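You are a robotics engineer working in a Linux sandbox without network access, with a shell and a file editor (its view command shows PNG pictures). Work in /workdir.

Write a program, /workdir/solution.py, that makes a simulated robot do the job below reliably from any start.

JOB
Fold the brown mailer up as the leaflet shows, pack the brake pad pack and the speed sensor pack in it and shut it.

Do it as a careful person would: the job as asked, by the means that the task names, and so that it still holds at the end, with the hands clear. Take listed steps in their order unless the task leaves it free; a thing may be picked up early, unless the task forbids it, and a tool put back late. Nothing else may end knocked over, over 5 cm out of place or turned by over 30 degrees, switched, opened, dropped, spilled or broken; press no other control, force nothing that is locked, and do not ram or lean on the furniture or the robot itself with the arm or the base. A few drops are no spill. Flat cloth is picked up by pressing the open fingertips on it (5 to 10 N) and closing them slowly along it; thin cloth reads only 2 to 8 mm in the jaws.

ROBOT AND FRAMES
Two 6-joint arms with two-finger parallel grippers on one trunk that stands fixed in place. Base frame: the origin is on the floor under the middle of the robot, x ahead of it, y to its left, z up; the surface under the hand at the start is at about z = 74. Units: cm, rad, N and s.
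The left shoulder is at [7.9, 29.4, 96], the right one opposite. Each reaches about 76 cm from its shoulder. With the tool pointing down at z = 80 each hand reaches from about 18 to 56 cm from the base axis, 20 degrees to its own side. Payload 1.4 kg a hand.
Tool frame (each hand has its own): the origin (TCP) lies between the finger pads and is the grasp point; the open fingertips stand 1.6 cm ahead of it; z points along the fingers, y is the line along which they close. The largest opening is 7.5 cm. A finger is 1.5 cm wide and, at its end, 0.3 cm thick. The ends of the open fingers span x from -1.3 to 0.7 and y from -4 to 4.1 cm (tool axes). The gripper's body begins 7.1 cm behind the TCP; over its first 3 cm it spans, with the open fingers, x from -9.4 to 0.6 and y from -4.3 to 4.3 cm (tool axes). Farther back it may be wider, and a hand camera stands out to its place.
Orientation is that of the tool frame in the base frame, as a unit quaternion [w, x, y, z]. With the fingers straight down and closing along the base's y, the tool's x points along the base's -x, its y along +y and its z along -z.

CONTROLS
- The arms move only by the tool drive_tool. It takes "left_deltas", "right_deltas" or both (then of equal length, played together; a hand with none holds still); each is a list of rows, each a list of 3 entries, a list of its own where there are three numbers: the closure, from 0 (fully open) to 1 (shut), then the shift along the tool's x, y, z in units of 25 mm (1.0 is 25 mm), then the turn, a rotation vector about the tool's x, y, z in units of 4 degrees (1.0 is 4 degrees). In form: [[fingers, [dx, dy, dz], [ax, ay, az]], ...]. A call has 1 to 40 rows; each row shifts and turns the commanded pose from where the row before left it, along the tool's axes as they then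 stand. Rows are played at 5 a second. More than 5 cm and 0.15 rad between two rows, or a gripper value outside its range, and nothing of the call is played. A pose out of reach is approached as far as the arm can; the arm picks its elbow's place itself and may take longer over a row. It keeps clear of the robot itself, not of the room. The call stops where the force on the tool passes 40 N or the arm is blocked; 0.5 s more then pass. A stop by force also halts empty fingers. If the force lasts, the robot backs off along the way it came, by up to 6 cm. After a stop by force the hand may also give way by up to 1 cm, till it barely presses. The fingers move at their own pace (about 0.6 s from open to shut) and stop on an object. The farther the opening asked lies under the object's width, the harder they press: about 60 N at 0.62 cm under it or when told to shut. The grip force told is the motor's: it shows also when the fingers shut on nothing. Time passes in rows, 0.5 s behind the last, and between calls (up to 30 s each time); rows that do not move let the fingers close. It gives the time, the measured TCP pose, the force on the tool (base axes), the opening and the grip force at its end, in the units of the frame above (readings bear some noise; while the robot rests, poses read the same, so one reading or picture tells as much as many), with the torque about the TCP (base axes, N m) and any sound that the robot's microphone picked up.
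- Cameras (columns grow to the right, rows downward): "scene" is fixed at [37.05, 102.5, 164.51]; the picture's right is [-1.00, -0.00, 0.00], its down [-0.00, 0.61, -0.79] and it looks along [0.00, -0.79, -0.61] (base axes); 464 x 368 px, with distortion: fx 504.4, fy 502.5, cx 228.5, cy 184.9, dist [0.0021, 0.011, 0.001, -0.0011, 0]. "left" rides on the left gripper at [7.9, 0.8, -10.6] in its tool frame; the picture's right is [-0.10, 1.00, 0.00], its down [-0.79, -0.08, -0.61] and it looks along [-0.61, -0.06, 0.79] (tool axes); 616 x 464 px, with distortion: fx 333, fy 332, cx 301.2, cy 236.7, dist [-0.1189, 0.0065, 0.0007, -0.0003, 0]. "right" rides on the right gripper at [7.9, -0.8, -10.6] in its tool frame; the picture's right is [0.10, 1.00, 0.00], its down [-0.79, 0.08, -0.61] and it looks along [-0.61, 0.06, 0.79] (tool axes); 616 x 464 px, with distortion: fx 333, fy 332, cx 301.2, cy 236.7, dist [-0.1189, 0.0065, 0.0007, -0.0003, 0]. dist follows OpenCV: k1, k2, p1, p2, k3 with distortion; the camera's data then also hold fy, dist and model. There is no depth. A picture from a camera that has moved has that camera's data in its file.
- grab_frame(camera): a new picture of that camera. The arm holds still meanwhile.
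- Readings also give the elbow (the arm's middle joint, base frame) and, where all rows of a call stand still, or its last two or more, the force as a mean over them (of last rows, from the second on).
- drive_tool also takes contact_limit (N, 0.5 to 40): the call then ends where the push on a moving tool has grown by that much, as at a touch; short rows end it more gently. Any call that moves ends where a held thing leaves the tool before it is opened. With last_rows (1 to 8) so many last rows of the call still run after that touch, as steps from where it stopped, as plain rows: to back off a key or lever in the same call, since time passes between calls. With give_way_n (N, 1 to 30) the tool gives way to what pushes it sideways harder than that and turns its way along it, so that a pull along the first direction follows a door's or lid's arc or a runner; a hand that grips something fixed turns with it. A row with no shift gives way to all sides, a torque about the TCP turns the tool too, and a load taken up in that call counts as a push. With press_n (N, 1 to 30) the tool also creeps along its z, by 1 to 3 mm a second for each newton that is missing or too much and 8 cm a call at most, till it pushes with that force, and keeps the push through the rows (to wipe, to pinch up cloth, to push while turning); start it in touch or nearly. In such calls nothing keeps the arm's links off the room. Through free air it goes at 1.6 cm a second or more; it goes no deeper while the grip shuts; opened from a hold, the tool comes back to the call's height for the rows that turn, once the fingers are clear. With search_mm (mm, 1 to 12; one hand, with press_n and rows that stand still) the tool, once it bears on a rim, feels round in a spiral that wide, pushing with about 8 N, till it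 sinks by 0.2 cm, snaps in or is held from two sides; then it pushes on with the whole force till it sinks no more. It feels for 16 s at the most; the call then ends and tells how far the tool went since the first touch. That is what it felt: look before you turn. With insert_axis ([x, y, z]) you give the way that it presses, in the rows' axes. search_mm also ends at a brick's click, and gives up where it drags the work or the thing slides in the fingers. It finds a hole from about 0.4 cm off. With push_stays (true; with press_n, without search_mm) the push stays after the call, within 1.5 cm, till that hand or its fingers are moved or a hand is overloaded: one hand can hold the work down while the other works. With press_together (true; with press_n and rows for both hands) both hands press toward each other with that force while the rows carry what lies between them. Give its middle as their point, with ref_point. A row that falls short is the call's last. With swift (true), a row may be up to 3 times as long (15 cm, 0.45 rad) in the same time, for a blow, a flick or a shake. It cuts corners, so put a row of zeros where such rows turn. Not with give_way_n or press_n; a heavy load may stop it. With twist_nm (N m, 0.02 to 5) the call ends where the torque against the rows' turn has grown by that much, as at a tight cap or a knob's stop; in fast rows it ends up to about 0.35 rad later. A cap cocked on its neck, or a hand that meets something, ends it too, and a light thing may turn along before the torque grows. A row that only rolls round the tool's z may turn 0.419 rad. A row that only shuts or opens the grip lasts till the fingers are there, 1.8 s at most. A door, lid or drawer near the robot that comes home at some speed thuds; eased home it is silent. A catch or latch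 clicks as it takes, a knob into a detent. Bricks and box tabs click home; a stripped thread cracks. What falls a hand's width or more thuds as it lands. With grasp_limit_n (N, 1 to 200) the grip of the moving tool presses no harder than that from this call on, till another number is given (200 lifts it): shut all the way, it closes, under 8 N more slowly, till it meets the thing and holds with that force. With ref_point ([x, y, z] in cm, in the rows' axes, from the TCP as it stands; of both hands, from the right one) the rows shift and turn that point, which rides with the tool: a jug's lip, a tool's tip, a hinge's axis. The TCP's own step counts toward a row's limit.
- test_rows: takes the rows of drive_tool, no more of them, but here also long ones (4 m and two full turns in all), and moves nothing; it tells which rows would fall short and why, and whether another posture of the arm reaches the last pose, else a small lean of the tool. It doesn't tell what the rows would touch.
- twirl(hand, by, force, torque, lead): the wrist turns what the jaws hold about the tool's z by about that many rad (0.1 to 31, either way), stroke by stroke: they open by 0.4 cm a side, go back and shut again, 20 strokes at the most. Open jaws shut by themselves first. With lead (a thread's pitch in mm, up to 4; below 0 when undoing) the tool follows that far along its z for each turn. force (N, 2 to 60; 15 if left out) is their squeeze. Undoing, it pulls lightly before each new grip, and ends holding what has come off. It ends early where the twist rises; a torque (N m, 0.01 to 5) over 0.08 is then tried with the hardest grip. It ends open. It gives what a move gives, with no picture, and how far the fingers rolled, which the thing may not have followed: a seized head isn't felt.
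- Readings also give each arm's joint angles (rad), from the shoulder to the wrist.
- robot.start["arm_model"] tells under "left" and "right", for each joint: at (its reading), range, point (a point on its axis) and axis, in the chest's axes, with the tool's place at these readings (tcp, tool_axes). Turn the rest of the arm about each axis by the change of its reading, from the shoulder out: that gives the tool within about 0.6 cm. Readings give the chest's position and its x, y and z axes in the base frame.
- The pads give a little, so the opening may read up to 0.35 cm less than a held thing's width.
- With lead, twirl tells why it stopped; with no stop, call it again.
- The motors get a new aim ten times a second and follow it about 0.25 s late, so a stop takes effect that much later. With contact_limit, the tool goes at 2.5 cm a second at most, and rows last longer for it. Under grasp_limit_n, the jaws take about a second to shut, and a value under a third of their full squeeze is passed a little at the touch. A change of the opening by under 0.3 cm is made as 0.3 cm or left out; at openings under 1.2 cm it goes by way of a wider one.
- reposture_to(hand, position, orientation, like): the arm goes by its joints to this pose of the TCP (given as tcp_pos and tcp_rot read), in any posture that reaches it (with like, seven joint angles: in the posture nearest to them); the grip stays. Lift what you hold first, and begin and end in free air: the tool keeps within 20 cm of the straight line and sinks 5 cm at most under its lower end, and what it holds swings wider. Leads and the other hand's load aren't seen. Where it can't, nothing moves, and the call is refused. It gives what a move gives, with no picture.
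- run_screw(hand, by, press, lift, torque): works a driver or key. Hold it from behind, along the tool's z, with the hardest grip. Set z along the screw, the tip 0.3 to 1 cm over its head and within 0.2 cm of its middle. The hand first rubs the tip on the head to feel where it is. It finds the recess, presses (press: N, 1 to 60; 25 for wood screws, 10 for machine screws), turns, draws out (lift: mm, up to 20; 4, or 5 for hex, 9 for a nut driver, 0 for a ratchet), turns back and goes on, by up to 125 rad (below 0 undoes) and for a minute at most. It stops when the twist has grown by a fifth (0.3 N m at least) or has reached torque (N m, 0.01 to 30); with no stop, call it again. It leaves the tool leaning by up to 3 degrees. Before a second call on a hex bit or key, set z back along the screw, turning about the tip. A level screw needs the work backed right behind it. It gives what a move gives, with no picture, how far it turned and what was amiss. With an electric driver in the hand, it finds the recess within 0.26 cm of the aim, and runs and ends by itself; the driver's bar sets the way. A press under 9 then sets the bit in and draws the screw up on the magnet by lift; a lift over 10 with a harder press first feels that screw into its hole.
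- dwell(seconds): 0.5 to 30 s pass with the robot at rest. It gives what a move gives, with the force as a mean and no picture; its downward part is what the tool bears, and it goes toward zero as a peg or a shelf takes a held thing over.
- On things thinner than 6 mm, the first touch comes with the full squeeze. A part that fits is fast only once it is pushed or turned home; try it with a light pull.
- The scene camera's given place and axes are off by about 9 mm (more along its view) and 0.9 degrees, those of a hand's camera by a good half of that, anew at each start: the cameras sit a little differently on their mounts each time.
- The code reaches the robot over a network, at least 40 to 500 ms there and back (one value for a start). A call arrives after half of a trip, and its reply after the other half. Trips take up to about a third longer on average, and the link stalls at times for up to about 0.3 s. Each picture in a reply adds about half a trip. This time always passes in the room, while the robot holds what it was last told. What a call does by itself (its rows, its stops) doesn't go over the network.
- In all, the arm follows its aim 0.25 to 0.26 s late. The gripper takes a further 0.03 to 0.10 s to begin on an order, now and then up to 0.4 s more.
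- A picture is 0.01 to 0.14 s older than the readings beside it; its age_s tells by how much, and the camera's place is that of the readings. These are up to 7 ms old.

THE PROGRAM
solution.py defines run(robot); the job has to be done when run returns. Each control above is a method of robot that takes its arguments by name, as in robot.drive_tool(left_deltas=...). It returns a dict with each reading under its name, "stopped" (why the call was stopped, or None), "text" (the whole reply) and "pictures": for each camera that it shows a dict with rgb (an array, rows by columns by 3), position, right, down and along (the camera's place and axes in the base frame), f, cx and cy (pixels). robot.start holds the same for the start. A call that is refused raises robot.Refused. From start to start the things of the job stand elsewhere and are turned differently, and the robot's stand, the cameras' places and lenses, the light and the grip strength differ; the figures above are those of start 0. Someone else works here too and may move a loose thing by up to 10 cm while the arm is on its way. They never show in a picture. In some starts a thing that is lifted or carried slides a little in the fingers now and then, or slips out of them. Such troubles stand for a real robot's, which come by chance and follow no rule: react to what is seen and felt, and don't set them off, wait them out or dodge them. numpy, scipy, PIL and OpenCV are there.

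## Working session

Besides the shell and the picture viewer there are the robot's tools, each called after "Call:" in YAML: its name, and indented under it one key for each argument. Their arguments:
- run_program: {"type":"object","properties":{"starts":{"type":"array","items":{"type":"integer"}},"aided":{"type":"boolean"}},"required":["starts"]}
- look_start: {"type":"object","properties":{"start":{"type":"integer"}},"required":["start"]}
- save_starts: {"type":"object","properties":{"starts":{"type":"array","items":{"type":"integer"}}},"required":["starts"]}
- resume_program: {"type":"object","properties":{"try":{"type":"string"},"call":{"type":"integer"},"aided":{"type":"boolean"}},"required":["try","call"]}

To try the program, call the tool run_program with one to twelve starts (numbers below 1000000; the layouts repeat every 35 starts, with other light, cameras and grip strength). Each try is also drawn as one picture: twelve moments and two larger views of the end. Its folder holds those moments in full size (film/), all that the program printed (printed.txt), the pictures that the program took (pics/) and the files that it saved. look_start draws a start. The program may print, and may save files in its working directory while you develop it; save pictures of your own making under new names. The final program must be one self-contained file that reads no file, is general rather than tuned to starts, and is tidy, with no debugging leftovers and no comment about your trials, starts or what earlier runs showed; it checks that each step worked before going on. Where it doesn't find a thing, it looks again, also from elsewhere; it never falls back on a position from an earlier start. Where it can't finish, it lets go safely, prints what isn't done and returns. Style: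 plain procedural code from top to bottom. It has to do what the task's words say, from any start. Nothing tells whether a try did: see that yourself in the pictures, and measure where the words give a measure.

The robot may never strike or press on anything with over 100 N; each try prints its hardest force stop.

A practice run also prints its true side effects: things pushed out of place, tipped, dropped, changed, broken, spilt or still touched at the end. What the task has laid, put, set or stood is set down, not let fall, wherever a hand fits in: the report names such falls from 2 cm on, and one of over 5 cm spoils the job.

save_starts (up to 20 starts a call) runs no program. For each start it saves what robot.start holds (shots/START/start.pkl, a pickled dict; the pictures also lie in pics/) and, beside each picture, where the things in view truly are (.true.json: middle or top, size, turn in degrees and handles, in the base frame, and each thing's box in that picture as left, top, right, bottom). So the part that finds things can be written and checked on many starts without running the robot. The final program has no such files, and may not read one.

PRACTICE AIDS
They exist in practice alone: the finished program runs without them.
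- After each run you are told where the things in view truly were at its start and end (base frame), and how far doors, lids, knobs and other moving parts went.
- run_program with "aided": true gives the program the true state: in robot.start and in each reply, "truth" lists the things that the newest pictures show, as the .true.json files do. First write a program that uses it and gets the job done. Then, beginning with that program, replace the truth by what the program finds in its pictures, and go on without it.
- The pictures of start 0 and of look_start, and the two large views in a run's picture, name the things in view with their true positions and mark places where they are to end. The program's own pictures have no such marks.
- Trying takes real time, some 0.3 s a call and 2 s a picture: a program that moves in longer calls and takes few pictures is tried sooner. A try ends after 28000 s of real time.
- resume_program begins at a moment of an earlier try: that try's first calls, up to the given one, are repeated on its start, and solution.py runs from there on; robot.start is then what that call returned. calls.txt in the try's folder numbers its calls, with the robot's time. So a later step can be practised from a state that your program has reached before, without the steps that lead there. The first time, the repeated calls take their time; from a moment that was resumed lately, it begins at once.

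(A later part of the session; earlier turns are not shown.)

```bash
cd /workdir && cat src/e_plan.py src/m_job.py
```

```text
# ---------------------------------------------------------------- choosing how the hands stand

UP = np.array([0.0, 0.0, 1.0])
CHEST = np.array([14.6, 40, 85.3])
FINGERS = 2 * len(FINGER)
TIPS = np.r_[np.tile(FINGER[:, 2] > -0.5, 2), np.zeros(len(BODY) + 11, bool)]
HULL = np.array([[0, 3.3, -0.4, 3.5], [0, -3.3, -0.4, 3.5], [-4.3, 0, -7.3, 8.5], [8.7, 0, -12.1, 3.5]])
SWAYING = ("lid", "tuck", "wing+", "wing-")
COARSE = np.r_[np.tile((FINGER[:, 2] > 1.2) | (FINGER[:, 2] < -2.5), 2), np.ones(len(BODY) + 11, bool)]


def to_room(point):
    origin, B = box_frame(S["box"])
    return origin + B @ np.asarray(point, float)


def to_mailer(points, box=None):
    origin, B = box_frame(S["box"] if box is None else box)
    return (points - origin) @ B


def pokes(toward, spread, tilts, best, step=30):
    """Tool axes that point down and, tilted, toward a heading or beside it, at any roll; with what each costs."""
    options = []
    for tilt in tilts:
        for aside in spread if tilt else [0]:
            R = turn("z", np.degrees(np.arctan2(toward[1], toward[0])) + aside) @ turn("y", -tilt) @ DOWN
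            options += [(R @ turn("z", roll), abs(tilt - best) / 150 + abs(aside) / 300) for roll in range(0, 360, step)]
    return options


def straddles(across, pitches, best=0.0):
    """Tool axes whose fingers close along a line, pitched about it; with what each costs."""
    across = unit(across)
    z = unit(across * across[2] - UP)
    return [(spin(across * np.radians(pitch)) @ frame(z, flip * np.cross(across, z)), abs(pitch - best) / 150)
            for pitch in pitches for flip in (1, -1)]


def clearance(centres, radii, at):
    """How clear an arm's balls are, at a stop, of the card, the table and the packs: 1 is ample, 0 touches.

    The fingertips may touch the panels that the stop names under touch, the whole fingers those under grip.
    """
    local, folds = to_mailer(centres, at.get("box")), dict(S["folds"], **at.get("folds", {}))
    finger = np.arange(len(radii)) < FINGERS
    ample, gap = np.where(finger, 0.5, 1.3), np.full(local.shape[:-1], 99.0)
    for name, near in gaps_to_card(local, folds):
        if name in at.get("clasp", ()):
            continue
        if name in at.get("grip", ()):
            near = near + 99 * finger
        elif name in at.get("touch", ()):
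            near = near + 99 * TIPS + 0.4 * finger
        elif name in SWAYING:
            near = near - at.get("sway", 0.1) * np.maximum(local[..., 2] - 3, 0)
        gap = np.minimum(gap, near)
    gap = np.min([gap, np.where(TIPS, 99, centres[..., 2] - TABLE), gap_to_things(centres)], 0)
    for name, pack in S["packs"].items():
        if name not in at.get("grip", ()):
            near = (centres - pack["at"]) @ turn("z", pack["yaw"]) - [0, 0, pack["size"][2] / 2]
            gap = np.minimum(gap, np.linalg.norm(np.maximum(np.abs(near) - pack["size"] / 2, 0), axis=-1) - 0.5)
    return ((gap - radii) / ample).min(-1)


def gap_to_chest(points):
    return np.linalg.norm(np.maximum(np.abs(points) - CHEST, 0), axis=-1)


def gap_to_body(hand, q):
    """How far the hull that the robot keeps round a hand is from its chest and shoulders."""
    p, R = forward(hand, q)
    centres = np.abs(p[..., None, :] + HULL[:, :3] @ np.swapaxes(R, -1, -2))
    shoulder = np.linalg.norm(np.maximum(np.abs(centres - [6.8, 30, 92]) - [0, 0, 5], 0), axis=-1) - 3.7
    return (np.minimum(gap_to_chest(centres), shoulder) - HULL[:, 3]).min(-1)


def gap_between(a, a_radii, b, b_radii):
    a, b = a[..., COARSE, :], b[..., COARSE, :]
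    squares = (a ** 2).sum(-1)[..., :, None] + (b ** 2).sum(-1)[..., None, :] - 2 * a @ np.swapaxes(b, -1, -2)
    return (np.sqrt(np.maximum(squares, 0)) - a_radii[COARSE, None] - b_radii[COARSE]).min((-1, -2))


def rate(hand, way, options, keep):
    """The best of the options (axes, cost, shift) for a hand to go a way: (score, axes, shift, balls at each stop)."""
    axes, costs = np.array([o[0] for o in options]), np.array([o[1] for o in options])
    shifts = np.array([o[2] if len(o) > 2 else np.zeros(3) for o in options])
    costs = costs + 0.25 * (S["attempt"] > 0) * np.random.default_rng(S["attempt"]).random(len(costs))
    poses, score = [], np.ones(len(options))
    for s in way:
        origin, B = box_frame(s.get("box", S["box"]))
        R = B @ s["R"] @ axes
        p = origin + (s["tip"] + shifts @ s["R"].T) @ B.T - TIP * R[..., 2]
        poses.append((p, R))
        q, room = joints_for(hand, p, R)
        room = np.minimum(room, S[hand]["outmost"] + 0.13 - SIDE[hand] * q[:, 0])
        aim = q + effort(hand, q, (s["force"].reshape(2, 3) @ B.T).ravel())
        # An arm that stays too far behind its aim counts as blocked.
        lead = np.linalg.norm(forward(hand, aim)[0] - p, axis=1)
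        score = np.min([score, (room - 0.01) / 0.15, (14 - lead) / 1.5, (gap_to_body(hand, np.stack([q, aim])).min(0) - 1) / 2.5], 0)
    alive, balls = np.nonzero(score > 0)[0], []
    if not len(alive):
        return []
    for s, (p, R) in zip(way, poses):
        balls.append(arm_balls(hand, inverse(hand, p[alive], R[alive])[0], s["opening"]))
        score[alive] = np.minimum(score[alive], clearance(*balls[-1], s))
    centres = np.stack([b[0] for b in balls], 1).astype(np.float32)
    order = [k for k in np.argsort(costs[alive] - score[alive])[:keep] if score[alive[k]] > 0]
    return [dict(hand=hand, score=score[alive[k]], cost=costs[alive[k]], axes=axes[alive[k]], shift=shifts[alive[k]], balls=centres[k],
                 radii=balls[0][1]) for k in order]


def grips(inward, pitches, best=0.0):
    """Tool axes, in a flat panel's frame, that take it by its faces; with what each costs."""
    z = np.r_[inward, 0.0]
    return [(turn("z", p) @ frame(z, flip * np.cross(UP, z)), abs(p - best) / 150) for p in pitches for flip in (1, -1)]


def shifted(options, shifts):
    """Each of the options at each of some shifts (x, y, z, cost)."""
    return [(R, cost + shift[3], np.array(shift[:3], float)) for R, cost in options for shift in shifts]


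def holding_way(way):
    return [stop([0, 0, 0.3], force=-20 * UP, folds=s.get("folds", {}), touch=s.get("under", ("base", "outer+", "outer-"))) for s in way]


def holds(spots, tilts=(0, 15, 28, 40, 50)):
    """Ways to press a closed hand on any of some spots (x, y, z, cost)."""
    return shifted([(R, np.arccos(-R[2, 2]) / 4) for R, _ in pokes([1, 0], range(0, 360, 30), tilts, 0)[::2]], spots)


def standing(hand):
    """An arm where it is, in the form of a rated option."""
    centres, radii = arm_balls(hand, S[hand]["q"] + deflection(S[hand]["q"], S[hand]["errors"]), S[hand]["opening"])
    return dict(hand=hand, score=1.0, cost=0.0, balls=centres[None], radii=radii)


def gap_to_other(plan):
    """How far a hand is, at the first stop of its plan, from the other arm where that is now."""
    return gap_between(plan["balls"][0], plan["radii"], standing(OTHER[plan["hand"]])["balls"][0], plan["radii"])


def best_plan(way, options, other_way=None, other_options=None, hands=HANDS):
    """Which hand goes a way and how, and how the other goes its own (without one, it stays where it is); or None."""
    best, plan = -9.0, None
    for hand in hands:
        firsts = rate(hand, way, options, 40)
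        seconds = rate(OTHER[hand], other_way, other_options, 250) if firsts and other_way else [standing(OTHER[hand])]
        count = min(len(way), len(other_way or way))
        for first in firsts if seconds else []:
            if first["score"] - first["cost"] <= best:
                break
            apart = gap_between(first["balls"][:count], first["radii"], np.array([s["balls"][:count] for s in seconds]), first["radii"]).min(1)
            score = np.minimum(np.minimum([s["score"] for s in seconds], (apart - 2.5) / 3.5), first["score"])
            total = np.where(score > 0, score - first["cost"] - [s["cost"] for s in seconds], -9)
            if total.max() > best:
                k = total.argmax()
                best, plan = total[k], dict(first, score=score[k], other=seconds[k])
    return plan


def choose(way, options, other_way=None, other_options=None, hands=HANDS):
    """The best plan; where there is none, a place at which there would be one becomes the box's home."""
    plan = best_plan(way, options, other_way, other_options, hands)
    if plan:
        dev_plan(plan)
        return plan
    shifts, best = (np.array(list(np.ndindex(3, 5, 3))) - [1, 2, 1]) * [2, 3, 8], 0.0
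    margin = min(8, S["inside"][cell(S["home"])])
    for home in S["home"] + shifts[np.argsort(np.linalg.norm(shifts * [1.2, 1, 0.3], axis=1))]:
        if best < 0.5 and S["inside"][cell(home)] >= margin:
            there = [stops and [dict(s, box=home) for s in stops] for stops in (way, other_way)]
            plan = best_plan(there[0], options, there[1], other_options, hands)
            if plan and plan["score"] > best + 0.1:
                S["home"], best = home, plan["score"]
    raise Hitch("the hands find no room for this")


def in_room(plan, way):
    """A way in the mailer's frame, as the chosen hand goes it."""
    stops = []
    for s in way:
        origin, B = box_frame(s.get("box", S["box"]))
        stops.append(dict(s, tip=origin + B @ (s["tip"] + s["R"] @ plan["shift"]), R=B @ s["R"] @ plan["axes"], force=(s["force"].reshape(2, 3) @ B.T).ravel()))
    return stops


def travel(hand, goal):
    """Goes to a stop through free air, by the joints, over or round whatever is in the way."""
    arm, other = S[hand], S[OTHER[hand]]
    start, end = arm["q"], within_limits(joints_for(hand, goal["tip"] - TIP * goal["R"][:, 2], goal["R"])[0])
    obstacle = arm_balls(OTHER[hand], other["q"], other["opening"])
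    opening, outmost = max(arm["asked"], goal["opening"]), max(SIDE[hand] * start[0], SIDE[hand] * end[0], min(0.45, arm["outmost"]))
    chance, best, t = np.random.default_rng(0), (-99.0, None), np.linspace(0, 1, 12)[:, None]
    for attempt in range(80):
        lift = np.array([0, -0.12 * min(attempt, 3 + attempt % 3), 0, 0, 0, 0])
        vias = [within_limits(q + lift + chance.normal(0, [0.3, 0.15, 0.15, 0.2, 0.2, 0.3]) * (attempt > 5)) for q in (start, end)]
        for via in vias:
            via[0] = SIDE[hand] * min(SIDE[hand] * via[0], outmost)
        corners = [start] + vias + [end]
        path = np.concatenate([a + (b - a) * t for a, b in zip(corners[:-1], corners[1:])])
        centres, radii = arm_balls(hand, path + deflection(start, arm["errors"]), opening)
        clear = np.min([clearance(centres, radii + arm["load"] * TIPS, {}) / 2.5,
                        gap_between(centres, radii, *obstacle) / 5, gap_to_body(hand, path) / 2.5], 0)
        tips = forward(hand, path)[0]
        needed = np.minimum(min(clear[0], 1) + np.linalg.norm(tips - tips[0], axis=1) / 8 - 0.15,
                            min(clear[-1], 1) + np.linalg.norm(tips - tips[-1], axis=1) / 8 - 0.15)
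        margin = (clear - np.minimum(needed, 1)).min()
        if margin > best[0]:
            best = margin, corners
        if margin >= 0:
            break
    dev_travel(hand, attempt, best[0])
    route = []
    for a, b in zip(best[1][:-1], best[1][1:]):
        rows = int(np.ceil(max(np.linalg.norm(forward(hand, a)[0] - forward(hand, b)[0]) / 3.5, np.abs(a - b).max() / 0.125)))
        route += [(a + (b - a) * k / rows, arm["asked"], np.zeros(6)) for k in range(1, rows + 1)]
    route.append((end, goal["opening"], np.zeros(6)))
    if not play({hand: against_friction(hand, route)}) and np.abs(end - arm["q"]).max() > 0.1:
        gone = int(np.argmin([np.abs(q - arm["q"]).max() for q, _, _ in route]))
        play({hand: against_friction(hand, route[:gone][::-1] + [(start, *route[0][1:])])})
        raise Hitch("the %s arm was stopped on its way" % hand)
    # In free air, what the joints miss tells how far the motors' aim has strayed from where it is thought to be.
    miss = end - arm["q"] + BACKLASH * arm["lag"]
    dev_miss(hand, goal, miss)
    arm["aim"] = arm["aim"] - np.clip(0.8 * miss - 0.5 * np.clip(miss, -0.012, 0.012), -0.06, 0.06) * (not arm["load"])
    if goal["exact"]:
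        settle(hand, goal)


# ---------------------------------------------------------------- the job

def fold(name):
    return S["folds"][name]


def bring_home(slack):
    achieve("bring the box home", lambda: near_to(S["home"], slack), lambda: carry_box(S["home"]), tries=6)


def bend(what, name, least, step, most=130):
    """Works on one crease until it rests at some least angle."""
    def from_home():
        if S["attempt"]:
            attempt = S["attempt"]
            bring_home(1.0)
            S["attempt"] = attempt
        step()

    achieve(what, lambda: fold(name) >= least, from_home, {name: range(0, most + 1, 5)}, tries=5)


def lay_out():
    survey()
    choose_places()
    dev_note("places", S["first"], S["home"])
    withdraw()
    for name in PACKS:
        achieve("set the %s aside" % name, lambda: name in S["packs"] and not in_the_way(S["packs"][name]["at"]), lambda: park(name))
    achieve("turn the blank", lambda: near_to(S["first"], 4) and room_for_walls(S["box"]) > 0.4, lambda: drag_blank(S["first"]), tries=10)
    track(views_round(5))


def fold_front_and_back():
    shapes = [(share * angle, angle) for share in (0, 1) for angle in range(0, 96, 5)]
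    achieve("raise the front and back walls", lambda: min(fold("front"), fold("back")) - fold("base") > 40, raise_walls,
            {("base", "back"): shapes, "back": (), "front": range(0, 96, 5)}, tries=6)
    bring_home(2.5)
    bend("stand the front wall up", "front", 78, lambda: overbend_front(1))


def fold_ears():
    bring_home(3.5)
    for name in ("back ear+", "front ear+", "back ear-", "front ear-"):
        bend("fold the " + name[:-1], name, 78, lambda: fold_ear(name))


def lift_flap(side, least):
    bend("raise a side wall", "outer" + MARK[side], least, lambda: raise_side(side), 90)


def lock_side(side):
    def step():
        bring_home(2.5)
        lift_flap(side, 30)
        roll_side(side)

    flap = tuple(name + MARK[side] for name in ("outer", "top", "inner"))
    shapes = [(90, 82, 98), (90, 70, 108)] + [(a, b, c) for a in (40, 55, 70, 85) for b in (5, 25, 45, 65) for c in (5, 25, 45, 65)]
    S["clicks"] = 0
    achieve("lock a side wall", lambda: S["clicks"] and rolled(side), step,
            {flap: shapes, **{name: () for name in flap}, "back": range(50, 95, 5), "wing" + MARK[side]: range(0, 80, 8)}, tries=6)
    fix({**dict(zip(flap, shapes[0])), "front ear" + MARK[side]: 90, "back ear" + MARK[side]: 90, "front": 89, "back": 90, "base": 0})


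def fold_sides():
    for side in (-1, 1):
        lift_flap(side, 33)
    for side in (1, -1):
        lock_side(side)


def pack_both():
    for name, side in ((BRAKE, -1), (SENSOR, 1)):
        achieve("pack the " + name, lambda: stowed(name), lambda: put_in(name, side), tries=6)
        S["packs"].pop(name)


def fold_lid():
    bend("crease the tuck", "tuck", 25, crease_tuck)
    bend("fold the tuck", "tuck", 50, palm_tuck)
    for side in (-1, 1):
        bend("fold a wing", "wing" + MARK[side], 84, lambda: fold_wing(side))


def shut_lid():
    def step():
        if fold("lid") > 72:
            return press_lid()
        if fold("lid") < 25:
            bring_home(2.0)
        swing_lid()

    shapes = [(lid, tuck) for lid in range(0, 66, 8) for tuck in (65, 80)] + [(lid, 178 - lid) for lid in range(70, 92, 3)]
    achieve("shut the lid", lid_is_shut, step, {("lid", "tuck"): shapes, "lid": (), "tuck": ()}, tries=5)


STAGES = (lay_out, fold_front_and_back, fold_ears, fold_sides, pack_both, fold_lid, shut_lid)


def run(robot):
    set_up(robot)
    left = list(STAGES)
    try:
        while left:
            left[0]()
            left.pop(0)
    except (Hitch, robot.Refused) as hitch:
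        print("Stopped: %s. Not done: %s." % (hitch, ", ".join(stage.__name__.replace("_", " ") for stage in left)))
    for ending in (hands_off, withdraw) if left else (withdraw,):
        try:
            ending()
        except (Hitch, robot.Refused) as hitch:
            print("While taking the hands away: %s." % hitch)
```

```bash
cd /workdir && cat src/g_hands.py src/h_find.py src/j_place.py
```

```text
# ---------------------------------------------------------------- what every step needs

ALL = tuple(PANELS)
MARK = {1: "+", -1: "-"}


def posture_stop(hand, q):
    """The stop of an open hand at a posture that is given for the left arm, and mirrored for the right."""
    p, R = true_pose(hand, np.array(q) * [SIDE[hand], 1, 1, 1, SIDE[hand], SIDE[hand]])
    return stop(p + TIP * R[:, 2], R, JAW)


def withdraw(hands=HANDS, fully=False):
    """Takes hands to where they are out of the way and their cameras see the mailer; fully, to their shoulders."""
    for hand in hands:
        swing = min(0.45 + np.clip(SIDE[hand] * S["box"][1], -25, 0) / 45, S[hand]["outmost"])
        rest = posture_stop(hand, [swing, -0.07, 1.6, 1.45, 0, 0] if fully else [swing, 0.36, 1.85, 1.29, -1.03, 1.1])
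        if np.linalg.norm(pose_of(hand)[0] - rest["tip"]) > 4:
            travel(hand, rest)


def free_hands():
    return [hand for hand in HANDS if np.linalg.norm(S[hand]["force"]) < 3]


def observe(worked=None, stir=1.0):
    """Brings the belief up to date with a picture from each hand that bears no load. Says whether they fit."""
    return track([look(hand) for hand in free_hands()], worked, stir)


def overlooks(point):
    """Ways for a hand to stand off a point so that its camera sees it past the chest; with what each costs."""
    return [(R, 1 + R[2, 2] + max(1 - gap_to_chest(to_room(point + R @ [4, 0, -13])) / 9, 0), -15 * R[:, 2])
            for R, _ in pokes([1, 0], range(0, 360, 30), (0, 25, 50), 0)]


def views_round(count):
    """Views of the mailer from postures that differ as much as they can."""
    views = []
    for hand in HANDS:
        withdraw([OTHER[hand]])
        way, taken = [stop([0, 2, 4], opening=JAW)], [S[hand]["q"]]
        goals = [in_room(plan, way)[0] for plan in rate(hand, way, overlooks(way[0]["tip"]), 999) if plan["score"] > 0.9 and gap_to_other(plan) > 6]
        postures = np.array([inverse(hand, goal["tip"], goal["R"])[0] for goal in goals])
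        for _ in range(count if goals else 0):
            k = np.linalg.norm((postures[:, None] - taken) * [2, 2, 2, 1, 1, 0.4], axis=2).min(1).argmax()
            taken.append(postures[k])
            travel(hand, goals[k])
            views.append(look(hand))
    withdraw()
    return views


def go(plan, way):
    if not move(plan["hand"], in_room(plan, way)):
        raise Hitch("the %s hand was held up" % plan["hand"])


def approach(plan, first):
    """The chosen hand comes to a stop and makes sure from there where the mailer is."""
    travel(plan["hand"], in_room(plan, [first])[0])
    before = S["box"].copy()
    if not observe(stir=0.5) or np.abs((S["box"] - before) * [1, 1, 0.3]).max() > 2.5:
        raise Hitch("the mailer is not where it was")


def follow(plan, way):
    approach(plan, way[0])
    go(plan, way[1:])


def press(plan, force):
    """Sets a closed hand on its spot and keeps it pressing there."""
    follow(plan, [stop([0, 0, 4]), stop([0, 0, 1.1], exact=0.25), stop([0, 0, 0.3], step=0.3), stop([0, 0, 0.3], force=-force * UP)])


def let_go(hand, opening=0.0):
    """Takes the load off a hand, opens it if asked, and draws it back along its fingers or upward."""
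    tip, R = pose_of(hand)
    move(hand, [stop(tip, R, S[hand]["asked"])])
    if opening:
        jaws(hand, opening, 3)
    away = -R[:, 2] if opening else unit(UP - R[:, 2])
    for back in (6.5 * away, 4 * away, 2 * (away + UP), 2 * away, 2 * UP):
        q, room = joints_for(hand, tip + back - TIP * R[:, 2], R)
        if room > 0 and gap_to_body(hand, q) > 1:
            return move(hand, [stop(tip + back, R, S[hand]["asked"], step=2)])


def hands_off():
    """Sets down what is carried, and lets go of everything."""
    S.pop("hold", None)
    for hand in sorted(HANDS, key=lambda hand: np.linalg.norm(S[hand]["force"])):
        tip, R = pose_of(hand)
        if S[hand]["load"] and S[hand]["squeeze"] > 8:
            for height in np.arange(tip[2] - 1, TABLE, -1):
                lower = stop([*tip[:2], height], R, S[hand]["asked"], step=0.5, near=1.2)
                if joints_for(hand, lower["tip"] - TIP * R[:, 2], R)[1] < 0 or not move(hand, [lower]):
                    break
        S[hand]["load"] = 0.0
        if tip[2] < TABLE + 22:
            let_go(hand, np.clip(S[hand]["asked"] + 1.4, 3, JAW))


def take_stock(worked):
    """Looks at what a step has done, if need be from other sides."""
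    withdraw(free_hands())
    if not observe(worked):
        hands_off()
        anywhere = {name: range(0, 121, 8) for name in ALL[1:] if S["folds"][name] > 10}
        if not any(track(views_round(count), {**worked, **anywhere}, 2.0) for count in (3, 5)):
            raise Hitch("the mailer is not to be seen")


def achieve(what, done, step, worked=None, tries=4):
    """Repeats a step until the pictures show that it is done; worked names the creases that it bends."""
    for attempt in range(tries):
        if done():
            return
        try:
            S["attempt"] = attempt
            step()
        except Hitch as hitch:
            print("%s: %s" % (what, hitch))
            hands_off()
        take_stock(worked or {})
        if S.get("hold") and not done():
            release()
            take_stock(worked or {})
        dev_step(what)
    if not done():
        raise Hitch("could not " + what)


def riding(name, point, folds, **more):
    """A stop that rides on a panel."""
    R, t = folded(dict(S["folds"], **folds))[name]
    return stop(R @ np.asarray(point, float) + t, R, folds=folds, **more)


# ---------------------------------------------------------------- finding things

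def from_above(views):
    """Maps of the table's plane: light, yellow, red, card, and whether it was seen."""
    total = np.zeros((5,) + GRID.shape[:2])
    for view in views:
        uv, rays = project(view, GRID), GRID - view["p"]
        ahead = rays @ view["R"][:, 2] > 0.55 * np.linalg.norm(rays, axis=-1)
        weight = ahead * (sample(view["clear"], uv) > 0.99) * (40 / np.linalg.norm(rays, axis=-1)) ** 6
        total += weight * np.array([sample(view[layer], uv) for layer in ("light", "yellow", "red", "card")] + [1 + 0 * weight])
    return total / (total[4] + 1e-9)


def look_round(headings):
    """Views from high up; each hand turns outward through some headings for as long as it sees the table go on.

    An arm that has leaves close by on its outer side swings no farther out from then on.
    """
    def high(hand, heading, pitch):
        swing = min(heading, heading if heading > 0.9 else 0.25, S[hand]["outmost"])
        return posture_stop(hand, [swing, -0.2 * pitch, 1.68 - 0.6 * pitch, 1.46 - 0.2 * pitch, pitch * np.sin(heading - swing), heading - swing])

    for hand in sorted(HANDS, key=lambda hand: SIDE[hand] * pose_of(hand)[0][1]):
        travel(hand, high(hand, headings[0], 0))
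    views = []
    for hand in HANDS:
        for k, heading in enumerate(headings):
            ahead = ([6, 30] + np.outer(range(25, 50), [np.cos(0.85 * heading), np.sin(0.85 * heading)])) * [1, SIDE[hand]]
            light, _, _, _, seen = from_above(views)
            if k and np.mean(((light > -0.9) * seen)[cell(ahead)]) < 0.25 or heading > S[hand]["outmost"] + 1.5:
                break
            for pitch in (0.36, 0) if k % 2 else (0, 0.36):
                travel(hand, high(hand, heading, pitch))
                views.append(look(hand))
                leaves = (views[-1]["red"] < -0.18) & (views[-1]["yellow"] > 0.15)
                if leaves[:, ::-SIDE[hand]][:, :200].mean() > 0.012:
                    S[hand]["outmost"] = min(heading, S[hand]["outmost"])
    return [developed(view) for view in views]


def find_blank(views):
    """The pose at which the flat blank's shape covers the most card, and how well it matches there."""
    _, _, _, card, seen = from_above(views)
    votes, found = (np.clip(4 * card - 2, -1, 1) * seen).astype(np.float32), []
    for heading in range(-180, 180, 4):
        shape = np.zeros((260, 260), np.float32)
        for panel in PANELS.values():
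            corners = panel["corners"] @ turn("z", heading)[:2, :2].T
            cv2.fillPoly(shape, [(4 * corners[:, ::-1] + 130).astype(np.int32)], 1)
        shape = cv2.resize(shape, (65, 65), interpolation=cv2.INTER_AREA)
        match = cv2.filter2D(votes, -1, shape, borderType=cv2.BORDER_CONSTANT) / shape.sum()
        found.append((match.max(), *GRID.reshape(-1, 3)[match.argmax(), :2], heading))
    return np.array(max(found)[1:]), max(found)[0]


def map_table(views):
    """Notes how far each place is inside the table's edge, and how far from things that are no part of the job."""
    light, yellow, red, _, seen = from_above(views)
    blank = np.min([gap for _, gap in gaps_to_card(to_mailer(GRID), FLAT)], 0) < 2.5
    plain = (light > -0.5) & (seen > 0.5) & (np.hypot(yellow, red) < 0.09)
    S["inside"] = -distance_out(hull_of(largest(opened(plain | blank & (yellow > 0.2), 5))))
    foreign = opened(~blank & (yellow > 0.12) & (yellow > red), 2)
    count, labels = cv2.connectedComponents(grown(foreign, 13).astype(np.uint8))
    things = [hull_of(foreign & (labels == k)) for k in range(1, count) if foreign[labels == k].sum() > 40]
    S["apart"] = distance_out(np.any(things + [0 * blank], 0)) - 4


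def sight_pack(name, view, floor=TABLE, held=False):
    """A pack's pose from the outline of its colour in a view, with by how many cm that misses. One that is held may hang askew."""
    pixels = np.argwhere(view["paints"][name])[:, ::-1]
    if len(pixels) < 40:
        return {"miss": 99}
    places = on_level(view, pixels, floor + 1.5)
    near = (np.linalg.norm(places - view["p"], axis=1) < 90) & ((S["inside"][cell(places)] > -12) | held)
    near &= near.any() and np.linalg.norm(places - np.median(places[near], 0), axis=1) < 9
    if near.sum() < 40:
        return {"miss": 99}
    ways, pixels = np.array([np.cos(np.arange(24) * np.pi / 12), np.sin(np.arange(24) * np.pi / 12)]), pixels[near]
    extent, middle = (pixels @ ways).max(0) - 0.4, places[near].mean(0)
    pixel, sights = np.linalg.norm(middle - view["p"]) / view["f"], []
    # Where a wall of the mailer ends the outline, the pack may go on behind it.
    rays = rays_through(view, pixels[(pixels @ ways).argmax(0)] + ways.T * 0.6 / pixel) @ view["R"].T
    cut = np.abs(view["p"][2] + rays[:, 2] * first_hits(view["p"], rays, *placed(S["box"], S["folds"]))[1] - floor - 6) < 2

    def misses(x, size):
        corners = (np.array(list(np.ndindex(2, 2, 2))) - [0.5, 0.5, 0]) * size @ turn("yz", x[[4, 3]]).T + x[:3]
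        beyond = ((project(view, corners) @ ways).max(0) - extent) * pixel
        return np.r_[np.where(cut & (beyond > 0), 0.15, 1) * beyond, (x[2] - floor) * (0.4 if held else 2), x[4] * (0.005 if held else 1)]

    for size in (PACKS[name], PACKS[name][[0, 2, 1]]):
        for yaw in (0, 60, 120):
            best = least_squares(misses, [*middle[:2], floor, yaw, 0], x_scale=[1, 1, 1, 15, 15], max_nfev=15, args=(size,))
            sights.append({"at": best.x[:3], "yaw": best.x[3], "size": size, "miss": np.sqrt(np.mean(best.fun ** 2)) + pixel + 0.1 * (size[2] > 2)})
    return min(sights, key=lambda sight: sight["miss"])


def note_pack(name, views):
    """Notes where a pack lies, if one of some views shows it well; else it counts as lost."""
    sight = min([sight_pack(name, view) for view in views], key=lambda sight: sight["miss"])
    S["packs"].pop(name, None)
    if sight["miss"] < 0.8:
        S["packs"][name] = sight
    return name in S["packs"]


def patches(name, view):
    """The places on the table's level where a view shows a small patch of a pack's colour."""
    count, labels = cv2.connectedComponents(grown(view["paints"][name], 7).astype(np.uint8))
    spreads = [on_level(view, np.argwhere(view["paints"][name] & (labels == k))[:, ::-1], TABLE + 1) for k in range(1, count)]
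    return [places.mean(0) for places in sorted(spreads, key=len, reverse=True) if len(places) > 10 and places.std(0).max() < 4.5]


def seek_pack(name, views):
    """Finds a pack in some views, or by a close look at the patches of its colour in them and in the scene picture."""
    if note_pack(name, views):
        return True
    withdraw()
    tried = []
    for place in [place for view in [scene_view()] + views for place in patches(name, view)]:
        if len(tried) < 5 and S["inside"][cell(place)] > -15 and all(np.linalg.norm(place - other) > 7 for other in tried):
            way = [stop(to_mailer(place), opening=JAW)]
            plan = best_plan(way, overlooks(way[0]["tip"]))
            if plan:
                tried.append(place)
                travel(plan["hand"], in_room(plan, way)[0])
                if note_pack(name, [look(plan["hand"])]):
                    return True
    return False


SWEEPS = ((-0.8, -0.05, 0.7), (-0.45, 0.3, 1.0, 1.7))


def survey():
    """Finds the blank, the table and the packs, and with the blank as a gauge the arms' errors."""
    views, unknown = [], S["spread"]
    for headings in SWEEPS:
        views += look_round(headings)
        S["box"], match = find_blank(views)
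        S["spread"] = unknown
        if match > 0.35 and track(views, stir=2.5):
            for hand in HANDS:
                fit_fingers(hand, [view for view in views if view["hand"] == hand])
            views = [developed(view) for view in views]
            map_table(views)
            if all([seek_pack(name, views) for name in PACKS]):
                return
        S["box"] = np.array([200.0, 0, 0])
    raise Hitch("could not find the mailer and both packs")


# ---------------------------------------------------------------- where the mailer is folded

def corners_of(box, folds):
    R, t = placed(box, folds)
    return np.concatenate([np.c_[panel["corners"], 0 * panel["limits"]] @ R[k].T + t[k] for k, panel in enumerate(PANELS.values())])


def cleared(box):
    """A pose of the mailer, shifted as far as it takes to keep it off other things."""
    for _ in range(12):
        corners = corners_of(box, S["folds"])
        gaps = gap_to_things(corners)
        if gaps.min() > 1.5:
            break
        box = box + np.r_[unit(box[:2] - corners[gaps.argmin(), :2]), 0]
    return box


def change_to(goal):
    return np.r_[goal[:2] - S["box"][:2], wrap(goal[2] - S["box"][2])]


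def near_to(goal, slack):
    return np.linalg.norm(change_to(goal) * [1, 1, 0.35]) < slack


def passage(change, count, pivot=(0, 0, 0)):
    """The mailer's poses on its way through a change of place and heading, turning about a point of its own."""
    def swing(heading):
        return np.r_[(turn("z", heading) @ pivot)[:2], 0]

    start = S["box"]
    first, last = start + swing(start[2]), start + change + swing(start[2] + change[2])
    poses = [first + (last - first) * t for t in np.linspace(0, 1, count)]
    return [start] + [cleared(pose - swing(pose[2])) for pose in poses[1:]]


def room_for_walls(box):
    """How much room the hands have to raise the first walls of the blank at a pose: 1 is ample, 0 none."""
    kept = S["box"], S["packs"]
    S["box"], S["packs"] = box, {}
    plans = plan_walls()
    S["box"], S["packs"] = kept
    return min(plan["score"] for plan in plans) if plans else 0.0


MIDDLE = np.array([0, 6.0, 0])


def choose_places():
    """Picks the pose for the blank's first folds and the place for all the rest, and notes the room that these need."""
    places = GRID[(GRID[..., 0] > 37) & (GRID[..., 0] < 52) & (np.abs(GRID[..., 1]) < 25)][:, :2]
    inside, apart = S["inside"][cell(places)], S["apart"][cell(places)]
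    cost = np.abs(places[:, 0] - 41.5) / 2 + places[:, 1] ** 2 / 25 + np.maximum(12 - inside, 0) ** 2 / 6 + np.maximum(17 - apart, 0) / 2
    S["home"], trials = np.r_[places[cost.argmin()], 0.6 * places[cost.argmin(), 1] - 90], []
    for (x, y), room in zip(places, inside):
        for side in (1, -1) if x % 2 == y % 2 == 0 else ():
            box = np.array([x, y, 90 + 58 * side + 1.15 * y])
            crowded = max(2.5 - gap_to_things(corners_of(box, FLAT)).min(), 0) + max(15 - room, 0)
            effort = np.abs(change_to(box) * [0.05, 0.05, 0.02]).sum() + np.linalg.norm(box[:2] - S["home"][:2]) / 5
            trials.append((crowded + effort + max(6 - side * y, 0) / 3, *box))
    best = 0.3
    for _, *box in sorted(trials)[:40:2]:
        room = room_for_walls(np.array(box)) if best < 0.85 else 0
        if room > best + 0.05:
            best, S["first"] = room, np.array(box)
    if "first" not in S:
        raise Hitch("could not find room to fold the mailer")
    middles = [pose[:2] + (turn("z", pose[2]) @ MIDDLE)[:2] for pose in passage(change_to(S["first"]), 9, MIDDLE)]
    S["needed"] = middles[2:] + [S["home"][:2] + [0, y] for y in (-3, 3)]


SPOTS = np.array([(x * side, y, 0) for x, y in ((18, 0), (12, 0), (11, 8), (11, -8), (5, -8), (4, 3), (9, 17), (4, 24), (3, 14)) for side in (1, -1)], float)


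def plan_drag(poses):
    """Where two fingertips press on the blank to take it through some poses; or None."""
    places = np.array([origin + SPOTS @ B.T for origin, B in map(box_frame, poses)])
    lying = np.min([gap for _, gap in gaps_to_card(SPOTS, S["folds"])], 0) < 0.6
    borne, options = lying & (S["inside"][cell(places)].min(0) > 2.5), []
    across = places[..., 1].mean(0) - places[:, borne, 1].mean()
    for hand in HANDS:
        options.append(holds([(*spot, abs(SIDE[hand] * y - 13) / 40) for spot, y in zip(SPOTS[borne], across[borne]) if SIDE[hand] * y > 4], (0, 15, 28)))
    way = [stop([0, 0, 0.3], force=-7 * UP, box=pose, touch=ALL) for pose in poses]
    plan = all(options) and best_plan(way, options[0], way, options[1], hands=["left"])
    return plan if plan and plan["score"] > 0.2 else None


def drag_blank(goal):
    """Two fingertips press on the blank and slide it toward a pose, as far as they can in one stroke."""
    change = change_to(goal)
    shares = [(shift, min(turning, 75 / max(abs(change[2]), 1))) for shift in (1, 0.6, 0.3, 0) for turning in (1, 0.6, 0.3, 0.15, 0)]
    for shift, turning in sorted(shares, key=lambda s: np.abs(change * [1 - s[0], 1 - s[0], 0.3 - 0.3 * s[1]]).sum())[:-1]:
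        poses = passage(change * [shift, shift, turning], 6, MIDDLE)
        plan = plan_drag(poses)
        if plan:
            break
    else:
        raise Hitch("the hands cannot both reach the blank")
    dev_plan(plan)
    plans, aims = sorted((plan, plan["other"]), key=lambda plan: -gap_to_other(plan)), {}
    for plan in plans:
        approach(plan, stop([0, 0, 5]))
    for plan in plans:
        go(plan, [stop([0, 0, 1.2]), stop([0, 0, 0.3], step=0.3), stop([0, 0, 0.3], force=-7 * UP)])
    rows = int(np.abs(change * [shift, shift, 0.3 * turning]).sum() / 5) + 2
    for plan in plans:
        way = in_room(plan, [stop([0, 0, 0.3], box=pose, rows=rows) for pose in poses])
        for before, after in zip(way[:-1], way[1:]):
            step = after["tip"] - before["tip"]
            after["force"] = np.r_[4.2 * step / (np.linalg.norm(step) + 0.2) - 7 * UP, 0, 0, 0]
        aims[plan["hand"]] = against_friction(plan["hand"], route_through(plan["hand"], way[1:]))
    play(aims)
    S["box"] = poses[-1]
    for hand in HANDS:
        let_go(hand)
```

```bash
cd /workdir && cat src/k_fold.py
```

```text
# ---------------------------------------------------------------- the front and the back wall

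LIMIT = 118.0
FRONT_GRIP = [0, -7.8, MID]


def front_lift_way():
    """One pad presses against the front wall's edge and takes it up, about the back crease."""
    inward, gape = np.array([0, 1.0, 0]), 3.2
    edge, across = np.array([0, -11.37, 0]), inward * np.cos(0.2) + UP * np.sin(0.2)
    pad, more = edge + gape / 2 * across, dict(opening=gape, grip=ALL, under=("back", "base"), folds=FLAT)
    way = [stop(pad - 0.9 * inward + 3 * UP, **more), stop(pad - 0.6 * inward + 0.7 * UP, exact=0.12, **more),
           stop(pad - 0.6 * inward, step=0.3, **more), stop(pad - 0.6 * inward, force=-6 * UP, pause=0.2, **more),
           stop(pad, force=6 * inward - 4 * UP, step=0.2, pause=0.5, **more), stop(pad, force=12 * inward - 3 * UP, pause=0.5, **more)]
    for angle, push, lift in ((4, 12, 0.5), (8, 12, 1), (13, 12, 1.6), (20, 12, 2), (30, 12, 2), (41, 12, 2), (52, 12, 2),
                              (40, 6, 1), (28, 0, 0)):
        more["folds"], force = dict(FLAT, base=angle, back=angle, front=4.3 * lift), turn("x", -angle) @ [0, push, lift]
        way.append(stop(on_panel("front", edge, more["folds"]) + pad - edge, force=force, step=0.4 + angle / 80, **more))
        if push == 12:
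            way[-1].update(pause=0.2, near=2.0)
    way.append(stop(way[-1]["tip"] - 2 * inward + UP, **more))
    return way, straddles(across, range(-30, 31, 10))


def on_front(base, back, front, down=0.0, ahead=0.0, inward=0.0):
    """The stop of a hand that grips the front wall; it pushes down, round the back crease, and toward that crease."""
    return riding("front", FRONT_GRIP, {"base": base, "back": back, "front": front}, force=turn("x", -base) @ [0, inward, ahead] - down * UP,
                  grip=ALL, under=("back", "base"), step=1.2)


def walls_way(raised):
    """The raised front wall is gripped, swung over the back crease and back, and then folded over its own."""
    R, folds = turn("x", -max(35, raised)), {"base": raised, "back": raised, "front": 0.0}
    middle = on_panel("front", [0, -9.6, MID], dict(FLAT, **folds))
    more = dict(opening=5.0, under=("back", "base"), folds=folds)
    reach = [stop(middle - 4 * R[:, 1], R, **more), stop(middle + 1.8 * R[:, 1], R, exact=0.15, grip=ALL, **more)]
    reach.append(dict(reach[-1], opening=0.0, rows=4, exact=0, pause=0.2))
    held = [on_front(a, a, f, 0, 1.5 + a / 40, 3 + a / 8) for a, f in ((20, 15), (40, 5), (60, 0), (76, 0)) if a > raised - 8]
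    held = [dict(s, step=0.8) for s in held + [on_front(88, 88, 0, 15, 4.5)]]
    swing = [on_front(a, a, f, 15, push) for a, f, push in ((97, 5, 2), (108, 8, -1), (LIMIT, 8, -4))]
    swing += [on_front(100, 100, 0, 8), on_front(82, 82, 0, 4), on_front(66, 66, 0, 2), on_front(45, 66, 5), on_front(22, 66, 20),
              on_front(0, 66, 45, 4)] + [on_front(0, 66, a, 6) for a in (70, 95, LIMIT)]
    swing[2]["pause"] = swing[-1]["pause"] = 1.5
    return reach + held, swing + [on_front(0, 66, 92, 4), on_front(0, 66, 68)]


def plan_walls():
    """The plans for the swing, with the hand that holds the back wall down, and for the first lift; or None."""
    (lift, straddling), (held, swing) = front_lift_way(), walls_way(max(S["folds"]["base"], 18))
    plan = best_plan(held + swing, shifted(grips([0, 1], range(-40, 41, 10)), [(x, 0, 0, abs(x) / 30) for x in (-3, 0, 3)]),
                     holding_way(held), holds([(x, y, 0, abs(abs(x) - 3) / 30) for x in (-5, -3, 3, 5) for y in (8.4, 9.2)]))
    first = plan and best_plan(lift, shifted(straddling, [(plan["other"]["shift"][0], 0, 0, 0)]), holding_way(lift),
                               [(plan["other"]["axes"], 0, plan["other"]["shift"])], hands=[plan["hand"]])
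    return first and (plan, first)


def raise_walls():
    plans = plan_walls()
    if not plans:
        return carry_box(S["first"]) if S["folds"]["base"] > 25 else drag_blank(S["first"])
    plan, first = plans
    dev_plan(plan)
    hand, lift = plan["hand"], front_lift_way()[0]
    press(plan["other"], 20)
    for _ in range(4):
        if S["folds"]["base"] <= 9:
            approach(first, lift[0])
            if not move(hand, in_room(first, lift[1:])):
                let_go(hand, 3.3)
            S["folds"].update(base=18, back=18)
        travel(hand, in_room(plan, walls_way(S["folds"]["base"])[0])[0])
        if not observe({("base", "back"): range(0, 61, 3)}, 0.5):
            raise Hitch("the mailer is not where it was")
        if S["folds"]["base"] > 9:
            break
    else:
        raise Hitch("the front wall's edge does not come up")
    held, swing = walls_way(S["folds"]["base"])
    go(plan, held)
    S["folds"].update(held[-1]["folds"])
    let_go(OTHER[hand])
    withdraw([OTHER[hand]], fully=True)
    S["folds"].update(swing[-1]["folds"])
    go(plan, swing)
    let_go(hand, 4)


def over_front(front, height, **more):
    return riding("front", [0, FRONT_GRIP[1] - height, MID], {"front": front}, grip=("front",), **more)


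def gripping_front(height=0.0):
    front = S["folds"]["front"]
    return [over_front(front, height + 6, opening=4), over_front(front, height, opening=4, exact=0.15), over_front(front, height, rows=4, pause=0.2)]


def carry_box(goal):
    """Takes the front wall and slides the mailer toward a pose, as far as one grip allows."""
    release()
    front, options = S["folds"]["front"], shifted(grips([0, 1], range(-40, 41, 10)), [(x, 0, 0, abs(x) / 30) for x in (-4, 0, 4)])
    for share in (1, 0.7, 0.5, 0.3):
        poses = passage(share * change_to(goal), 7)
        way = [over_front(front, 0.3, box=pose) for pose in poses[1:]] + [over_front(front, 0, box=poses[-1], exact=0.15)]
        way += [over_front(front, 0, box=poses[-1], opening=4, pause=0.2), over_front(front, 6, box=poses[-1], opening=4)]
        plan = best_plan(gripping_front() + way, options)
        if plan and plan["score"] > 0.3:
            break
    if not plan:
        raise Hitch("no hand reaches the front wall")
    dev_plan(plan)
    follow(plan, gripping_front())
    S["box"] = poses[-1]
    go(plan, way)


def pushing(name, spot, angle, force=0.0, **more):
    """The stop of a closed fingertip on a panel's outer face."""
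    s = riding(name, np.r_[spot, -0.35], {name: angle})
    return stop(s["tip"], force=force * s["R"][:, 2], folds={name: angle}, touch=(name,), **dict(dict(step=1.2), **more))


def overbend_front(side):
    """A fingertip presses the front wall far over, so that it springs back upright."""
    now, spot, out = S["folds"]["front"], [5.0 * side, -9.9], np.array([0, -1.0, 0])
    first, lead = pushing("front", spot, now)["tip"], {"front": max(now, 70)}
    way = [stop(first + 5 * out + 3 * UP, folds=lead), stop(first + 1.2 * out, folds=lead, touch=("front",))]
    way += [pushing("front", spot, a, f, step=0.8, exact=0.3, mend=2.5) for a, f in ((80, 0.5), (100, 1.5), (118, 2.5), (134, 3.5))]
    way += [pushing("front", spot, 150, 5, step=0.8, exact=0.2, mend=2.5), pushing("front", spot, 150, 5, pause=2)]
    way += [pushing("front", spot, a) for a in (135, 115, 98, 84)]
    way.append(stop(way[-1]["tip"] + 5 * out + 2 * UP, folds={"front": 85}))
    spots = [(side * x, y, 0, abs(x - 12) / 30) for x in (8, 12, 14, 17) for y in (0, 3.5)]
    under = [dict(s, under=["base"] + [panel + mark for panel in ("outer", "top", "inner") for mark in "+-"]) for s in way]
    plan = choose([dict(s, sway=0.0) for s in way], pokes(-out, range(-60, 61, 20), (25, 35, 45, 55), 40), holding_way(under), holds(spots))
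    press(plan["other"], 22)
    follow(plan, way)
    S["folds"].update({"front": 85, "front ear+": -8, "front ear-": -8})
    let_go(plan["other"]["hand"])


# ---------------------------------------------------------------- the ears and the side walls

UPRIGHT = 88.0


def hold_stop(front=UPRIGHT, down=12.0, **more):
    return over_front(front, 0, force=-down * UP, **more)


def release():
    """The hand that holds the front wall lets it spring back gently and goes away."""
    hold = S.pop("hold", None)
    if hold:
        rest = hold["rest"]
        go(hold, [hold_stop(rest + 2, 0), over_front(rest + 2, 0, opening=4, pause=0.2), over_front(rest, 6, opening=4)])
        S["folds"]["front"] = rest
    withdraw()


def while_held(way, options, side):
    """Plans a way for one hand while the other holds the front wall upright, and has it take that hold."""
    hold, holding = S.get("hold"), [dict(hold_stop(), folds=s.get("folds", {})) for s in way]
    plan = hold and best_plan(way, options, holding, [(hold["axes"], 0, hold["shift"])], hands=[OTHER[hold["hand"]]])
    if plan and plan["score"] > 0.15:
        dev_plan(plan)
        return plan
    release()
    rest = S["folds"]["front"]
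    choices = shifted(grips([0, 1], range(-40, 41, 10), -25 * side), [(-side * x, 0, 0, (6 - x) / 20) for x in (6, 3)])
    plan = choose(way, options, holding + gripping_front(), choices)
    follow(plan["other"], gripping_front() + [hold_stop(rest), hold_stop()])
    S["hold"] = dict(plan["other"], rest=rest)
    S["folds"]["front"] = UPRIGHT
    return plan


def fold_ear(name):
    """A fingertip pushes an ear round into the box, so far that it springs back square."""
    side, end = (1 if "+" in name else -1), (1 if "back" in name else -1)
    now, spot = S["folds"][name], [12.6 * side, end * (8.5 + np.clip((65 - S["folds"][name.split()[0]]) / 18, 0, 1.2))]

    def at(angle, force=0.0, **more):
        s = pushing(name, spot, angle, force * (0.3 + angle / 230))
        return dict(s, R=turn("z", -side * end * 0.25 * (angle - 90)), **more)

    behind, away = at(now - 38, folds={}, touch=()), np.array([side, 0.4 * end, 0.7])
    way = [dict(behind, tip=behind["tip"] + d * away) for d in (6, 3, 0)] + [at(a, 2.2 + 0.4 * end) for a in np.linspace(now + 10, 160 + 4 * end, 7)]
    way[3]["grip"] = way[4]["grip"] = (name,)
    way[-1]["pause"] = 2.0
    way += [at(125), at(100), at(78, folds={name: 90})]
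    way.append(dict(way[-1], tip=way[-1]["tip"] + [5 * side, 0, 4]))
    follow(while_held(way, pokes([-side, 0], range(-50, 51, 10), (25, 35, 45, 55), 40, 15), side), way)
    S["folds"][name] = 90


def flap_stop(side, x, z, tilt, opening, angles, push=(0, 0), **more):
    """A stop, by its outer fingertip, of a hand that leans out over a side flap and closes across it."""
    R, names = turn("y", tilt * side), [name + MARK[side] for name in ("outer", "top", "inner")]
    folds = dict(zip(names, angles))
    for ear in ("front ear" + MARK[side], "back ear" + MARK[side]):
        folds[ear] = max(S["folds"][ear], angles[0])
        if angles[0] > 80:
            names.append(ear)
    return stop([x * side, 0, z] - R[:, 0] * side * opening / 2, R, opening, [push[0] * side, 0, push[1]], folds=folds, grip=names, **more)


def raise_side(side):
    """The box is lifted for a finger to get under a side flap, which it then swings up."""
    def wedge(x, z, angle, force=0.0, **more):
        a = np.radians(angle)
        return flap_stop(side, x, z, 52, 0, (angle, 0, 0), push=(-force * np.sin(a), force * np.cos(a)), **more)

    under = [wedge(26, 4, 0), wedge(23, 1.2, 0), wedge(18.8, 1.2, 0, exact=0.3)]
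    swing = [wedge(*at, step=1) for at in ((17, 3.2, 35, 2), (14.5, 4, 52, 3), (12, 4.4, 66, 4))]
    swing += [wedge(10.2, 4.6, 83, 5, step=1, pause=2), wedge(12, 4.4, 66), wedge(15, 4, 52), wedge(23, 5, 50)]
    plan = while_held(under + swing, straddles([1, 0, 0], range(-40, 41, 10)), side)
    follow(plan, under[:2])
    go(S["hold"], [hold_stop(down=0), hold_stop(down=0, box=np.r_[S["box"], 4.5])])
    go(plan, under[2:])
    go(S["hold"], [hold_stop(down=0, exact=0.15), hold_stop()])
    go(plan, swing)
    S["folds"]["outer" + MARK[side]] = 45


def on_ear(side, back, out=0.0, down=0.0, **more):
    name = "back ear" + MARK[side]
    return riding(name, [side * (11.2 + out), 7.9 + out, MID], {"back": back}, force=[0, 0, -down, 0, -0.035 * side * down, 0],
                  grip=(name,), sway=0.03, **more)


def on_wall(side, out=0.0, down=0.0, **more):
    names = [name + MARK[side] for name in ("outer", "top", "inner", "front ear", "back ear")]
    return stop([8.98 * side, -0.5 * out, 3 + out], force=[0, 0, -down, 0, -0.02 * side * down, 0], grip=names, sway=0.03, **more)


def rolled(side):
    return S["folds"]["top" + MARK[side]] + S["folds"]["inner" + MARK[side]] > 165 and S["folds"]["outer" + MARK[side]] > 83


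def squeezing(side, z, opening, down=0.0):
    return flap_stop(side, 9.4, z, 0, opening, (90, 85, 95), push=(-1.5, -down), step=0.3, pause=0.4, near=3.0)


def leading(side, angle, opening, push=0.0):
    """The inner fingertip stays on one spot of a side flap while it swings up."""
    a, tilt = np.radians(angle), np.radians(58)
    x, z = 9.45 + 9.8 * np.cos(a) + opening * np.cos(tilt), 9.8 * np.sin(a) - opening * np.sin(tilt)
    folds = [max(angle + 8, S["folds"]["outer" + MARK[side]])] + [S["folds"][name + MARK[side]] for name in ("top", "inner")]
    return flap_stop(side, x, z, 58, opening, folds, push=(-push, 0), step=0.8)


def seat_tabs(plan, side):
    """The rolled wall is stroked downward under a light pinch, until its tabs click into their slots."""
    for gap, first in ((1.0, 1.0), (0.92, 0.5), (0.9, 0.9), (1.0, 0.5), (0.85, 0.85), (0.95, 0.95)):
        for way in ([(3.0, first, 0)], [(0.9, gap, 4)], [(0.9, gap, 8)], [(1.1, gap, 0), (1.1, 1.4, 0), (3.0, 1.4, 0)]):
            if not S["clicks"]:
                go(plan, [squeezing(side, *at) for at in way])
    let_go(plan["hand"], 3.0)


def astride_wall():
    return shifted(straddles([1, 0, 0], range(-45, 46, 5), 40), [(0, y, 0, (0.5 - y) / 15) for y in (0.5, 0, -1)])


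def steady_across(side, way, options):
    """Plans a way at one side wall while the other hand holds the box by the far side, and has it take that hold."""
    back = S["folds"]["back"]
    if rolled(-side):
        reach = [on_wall(-side, 6, opening=4), on_wall(-side, opening=4, exact=0.15), on_wall(-side, rows=4, pause=0.2)]
        held, choices = [on_wall(-side, down=14)] * 2, astride_wall()
    else:
        reach = [on_ear(-side, back, 5.5, opening=3), on_ear(-side, back, opening=3, exact=0.15), on_ear(-side, back, rows=4, pause=0.2)]
        held = [on_ear(-side, angle, down=down) for angle, down in ((back, 6), (max(back, 79), 12), (87, 12))]
        choices = shifted(grips([0, -1], [side * p for p in range(25, 61, 5)], side * 30), [(0, 0, 0, 0)])
    plan = choose([dict(s, folds=dict(s["folds"], back=max(back, 88))) for s in way], options, held[-1:] * len(way) + reach, choices)
    follow(plan["other"], reach + held[:-1])
    S["folds"].update(held[-2].get("folds", {}))
    return plan, held[-1:]


def roll_side(side):
    """One finger pushes the outer wall upright while the other takes the inner wall over its top and down."""
    release()
    flap = [name + MARK[side] for name in ("outer", "top", "inner")]
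    if rolled(side):
        lead = [flap_stop(side, 11.1, z, 0, 4.5, (90, 85, 95), exact=exact) for z, exact in ((9, 0), (7, 0.2))]
        roll = [flap_stop(side, 11.1, 3.0, 0, 4.5, (90, 85, 95), step=1, near=2.0)]
    else:
        first = leading(side, S["folds"][flap[0]] - 17, 2.0)
        lead = [dict(first, tip=first["tip"] + [6 * side, 0, 2]), first]
        lead += [leading(side, *at) for at in ((45, 4, 0.5), (60, 5.5, 1), (75, 6.6, 1.5), (88, 7.2, 2)) if at[0] > S["folds"][flap[0]] - 10]
        roll = [flap_stop(side, x, z, tilt, w, angles, push=(-f, -d), step=0.8, exact=0.3, mend=2.0, near=3.0) for x, z, tilt, w, angles, f, d in (
            (11.3, 3.3, 58, 7, (90, 20, 12), 1, 0), (9.7, 3.0, 57, 6.5, (90, 35, 20), 1.5, 0.5), (9.6, 3.0, 45, 5.8, (90, 60, 20), 2, 1),
            (9.6, 3.0, 32, 5.1, (90, 85, 20), 2.5, 1), (9.55, 2.8, 16, 4.3, (90, 95, 35), 2.5, 1), (9.5, 2.3, 2, 3.3, (90, 95, 55), 2.5, 1))]
    plan, upright = steady_across(side, lead + roll + [squeezing(side, 1.5, 1.7, 12)], astride_wall())
    follow(plan, lead)
    go(plan["other"], upright)
    go(plan, roll)
    S["clicks"] = 0
    go(plan, [squeezing(side, z, w, down) for z, w, down in ((2.4, 2.5, 0), (2.7, 1.9, -2), (3.0, 1.4, -3))])
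    seat_tabs(plan, side)
    let_go(plan["other"]["hand"], 3.5)
    S["folds"].update(zip(flap, (90, 82, 98) if S["clicks"] else (55, 50, 40)), back=87)
```

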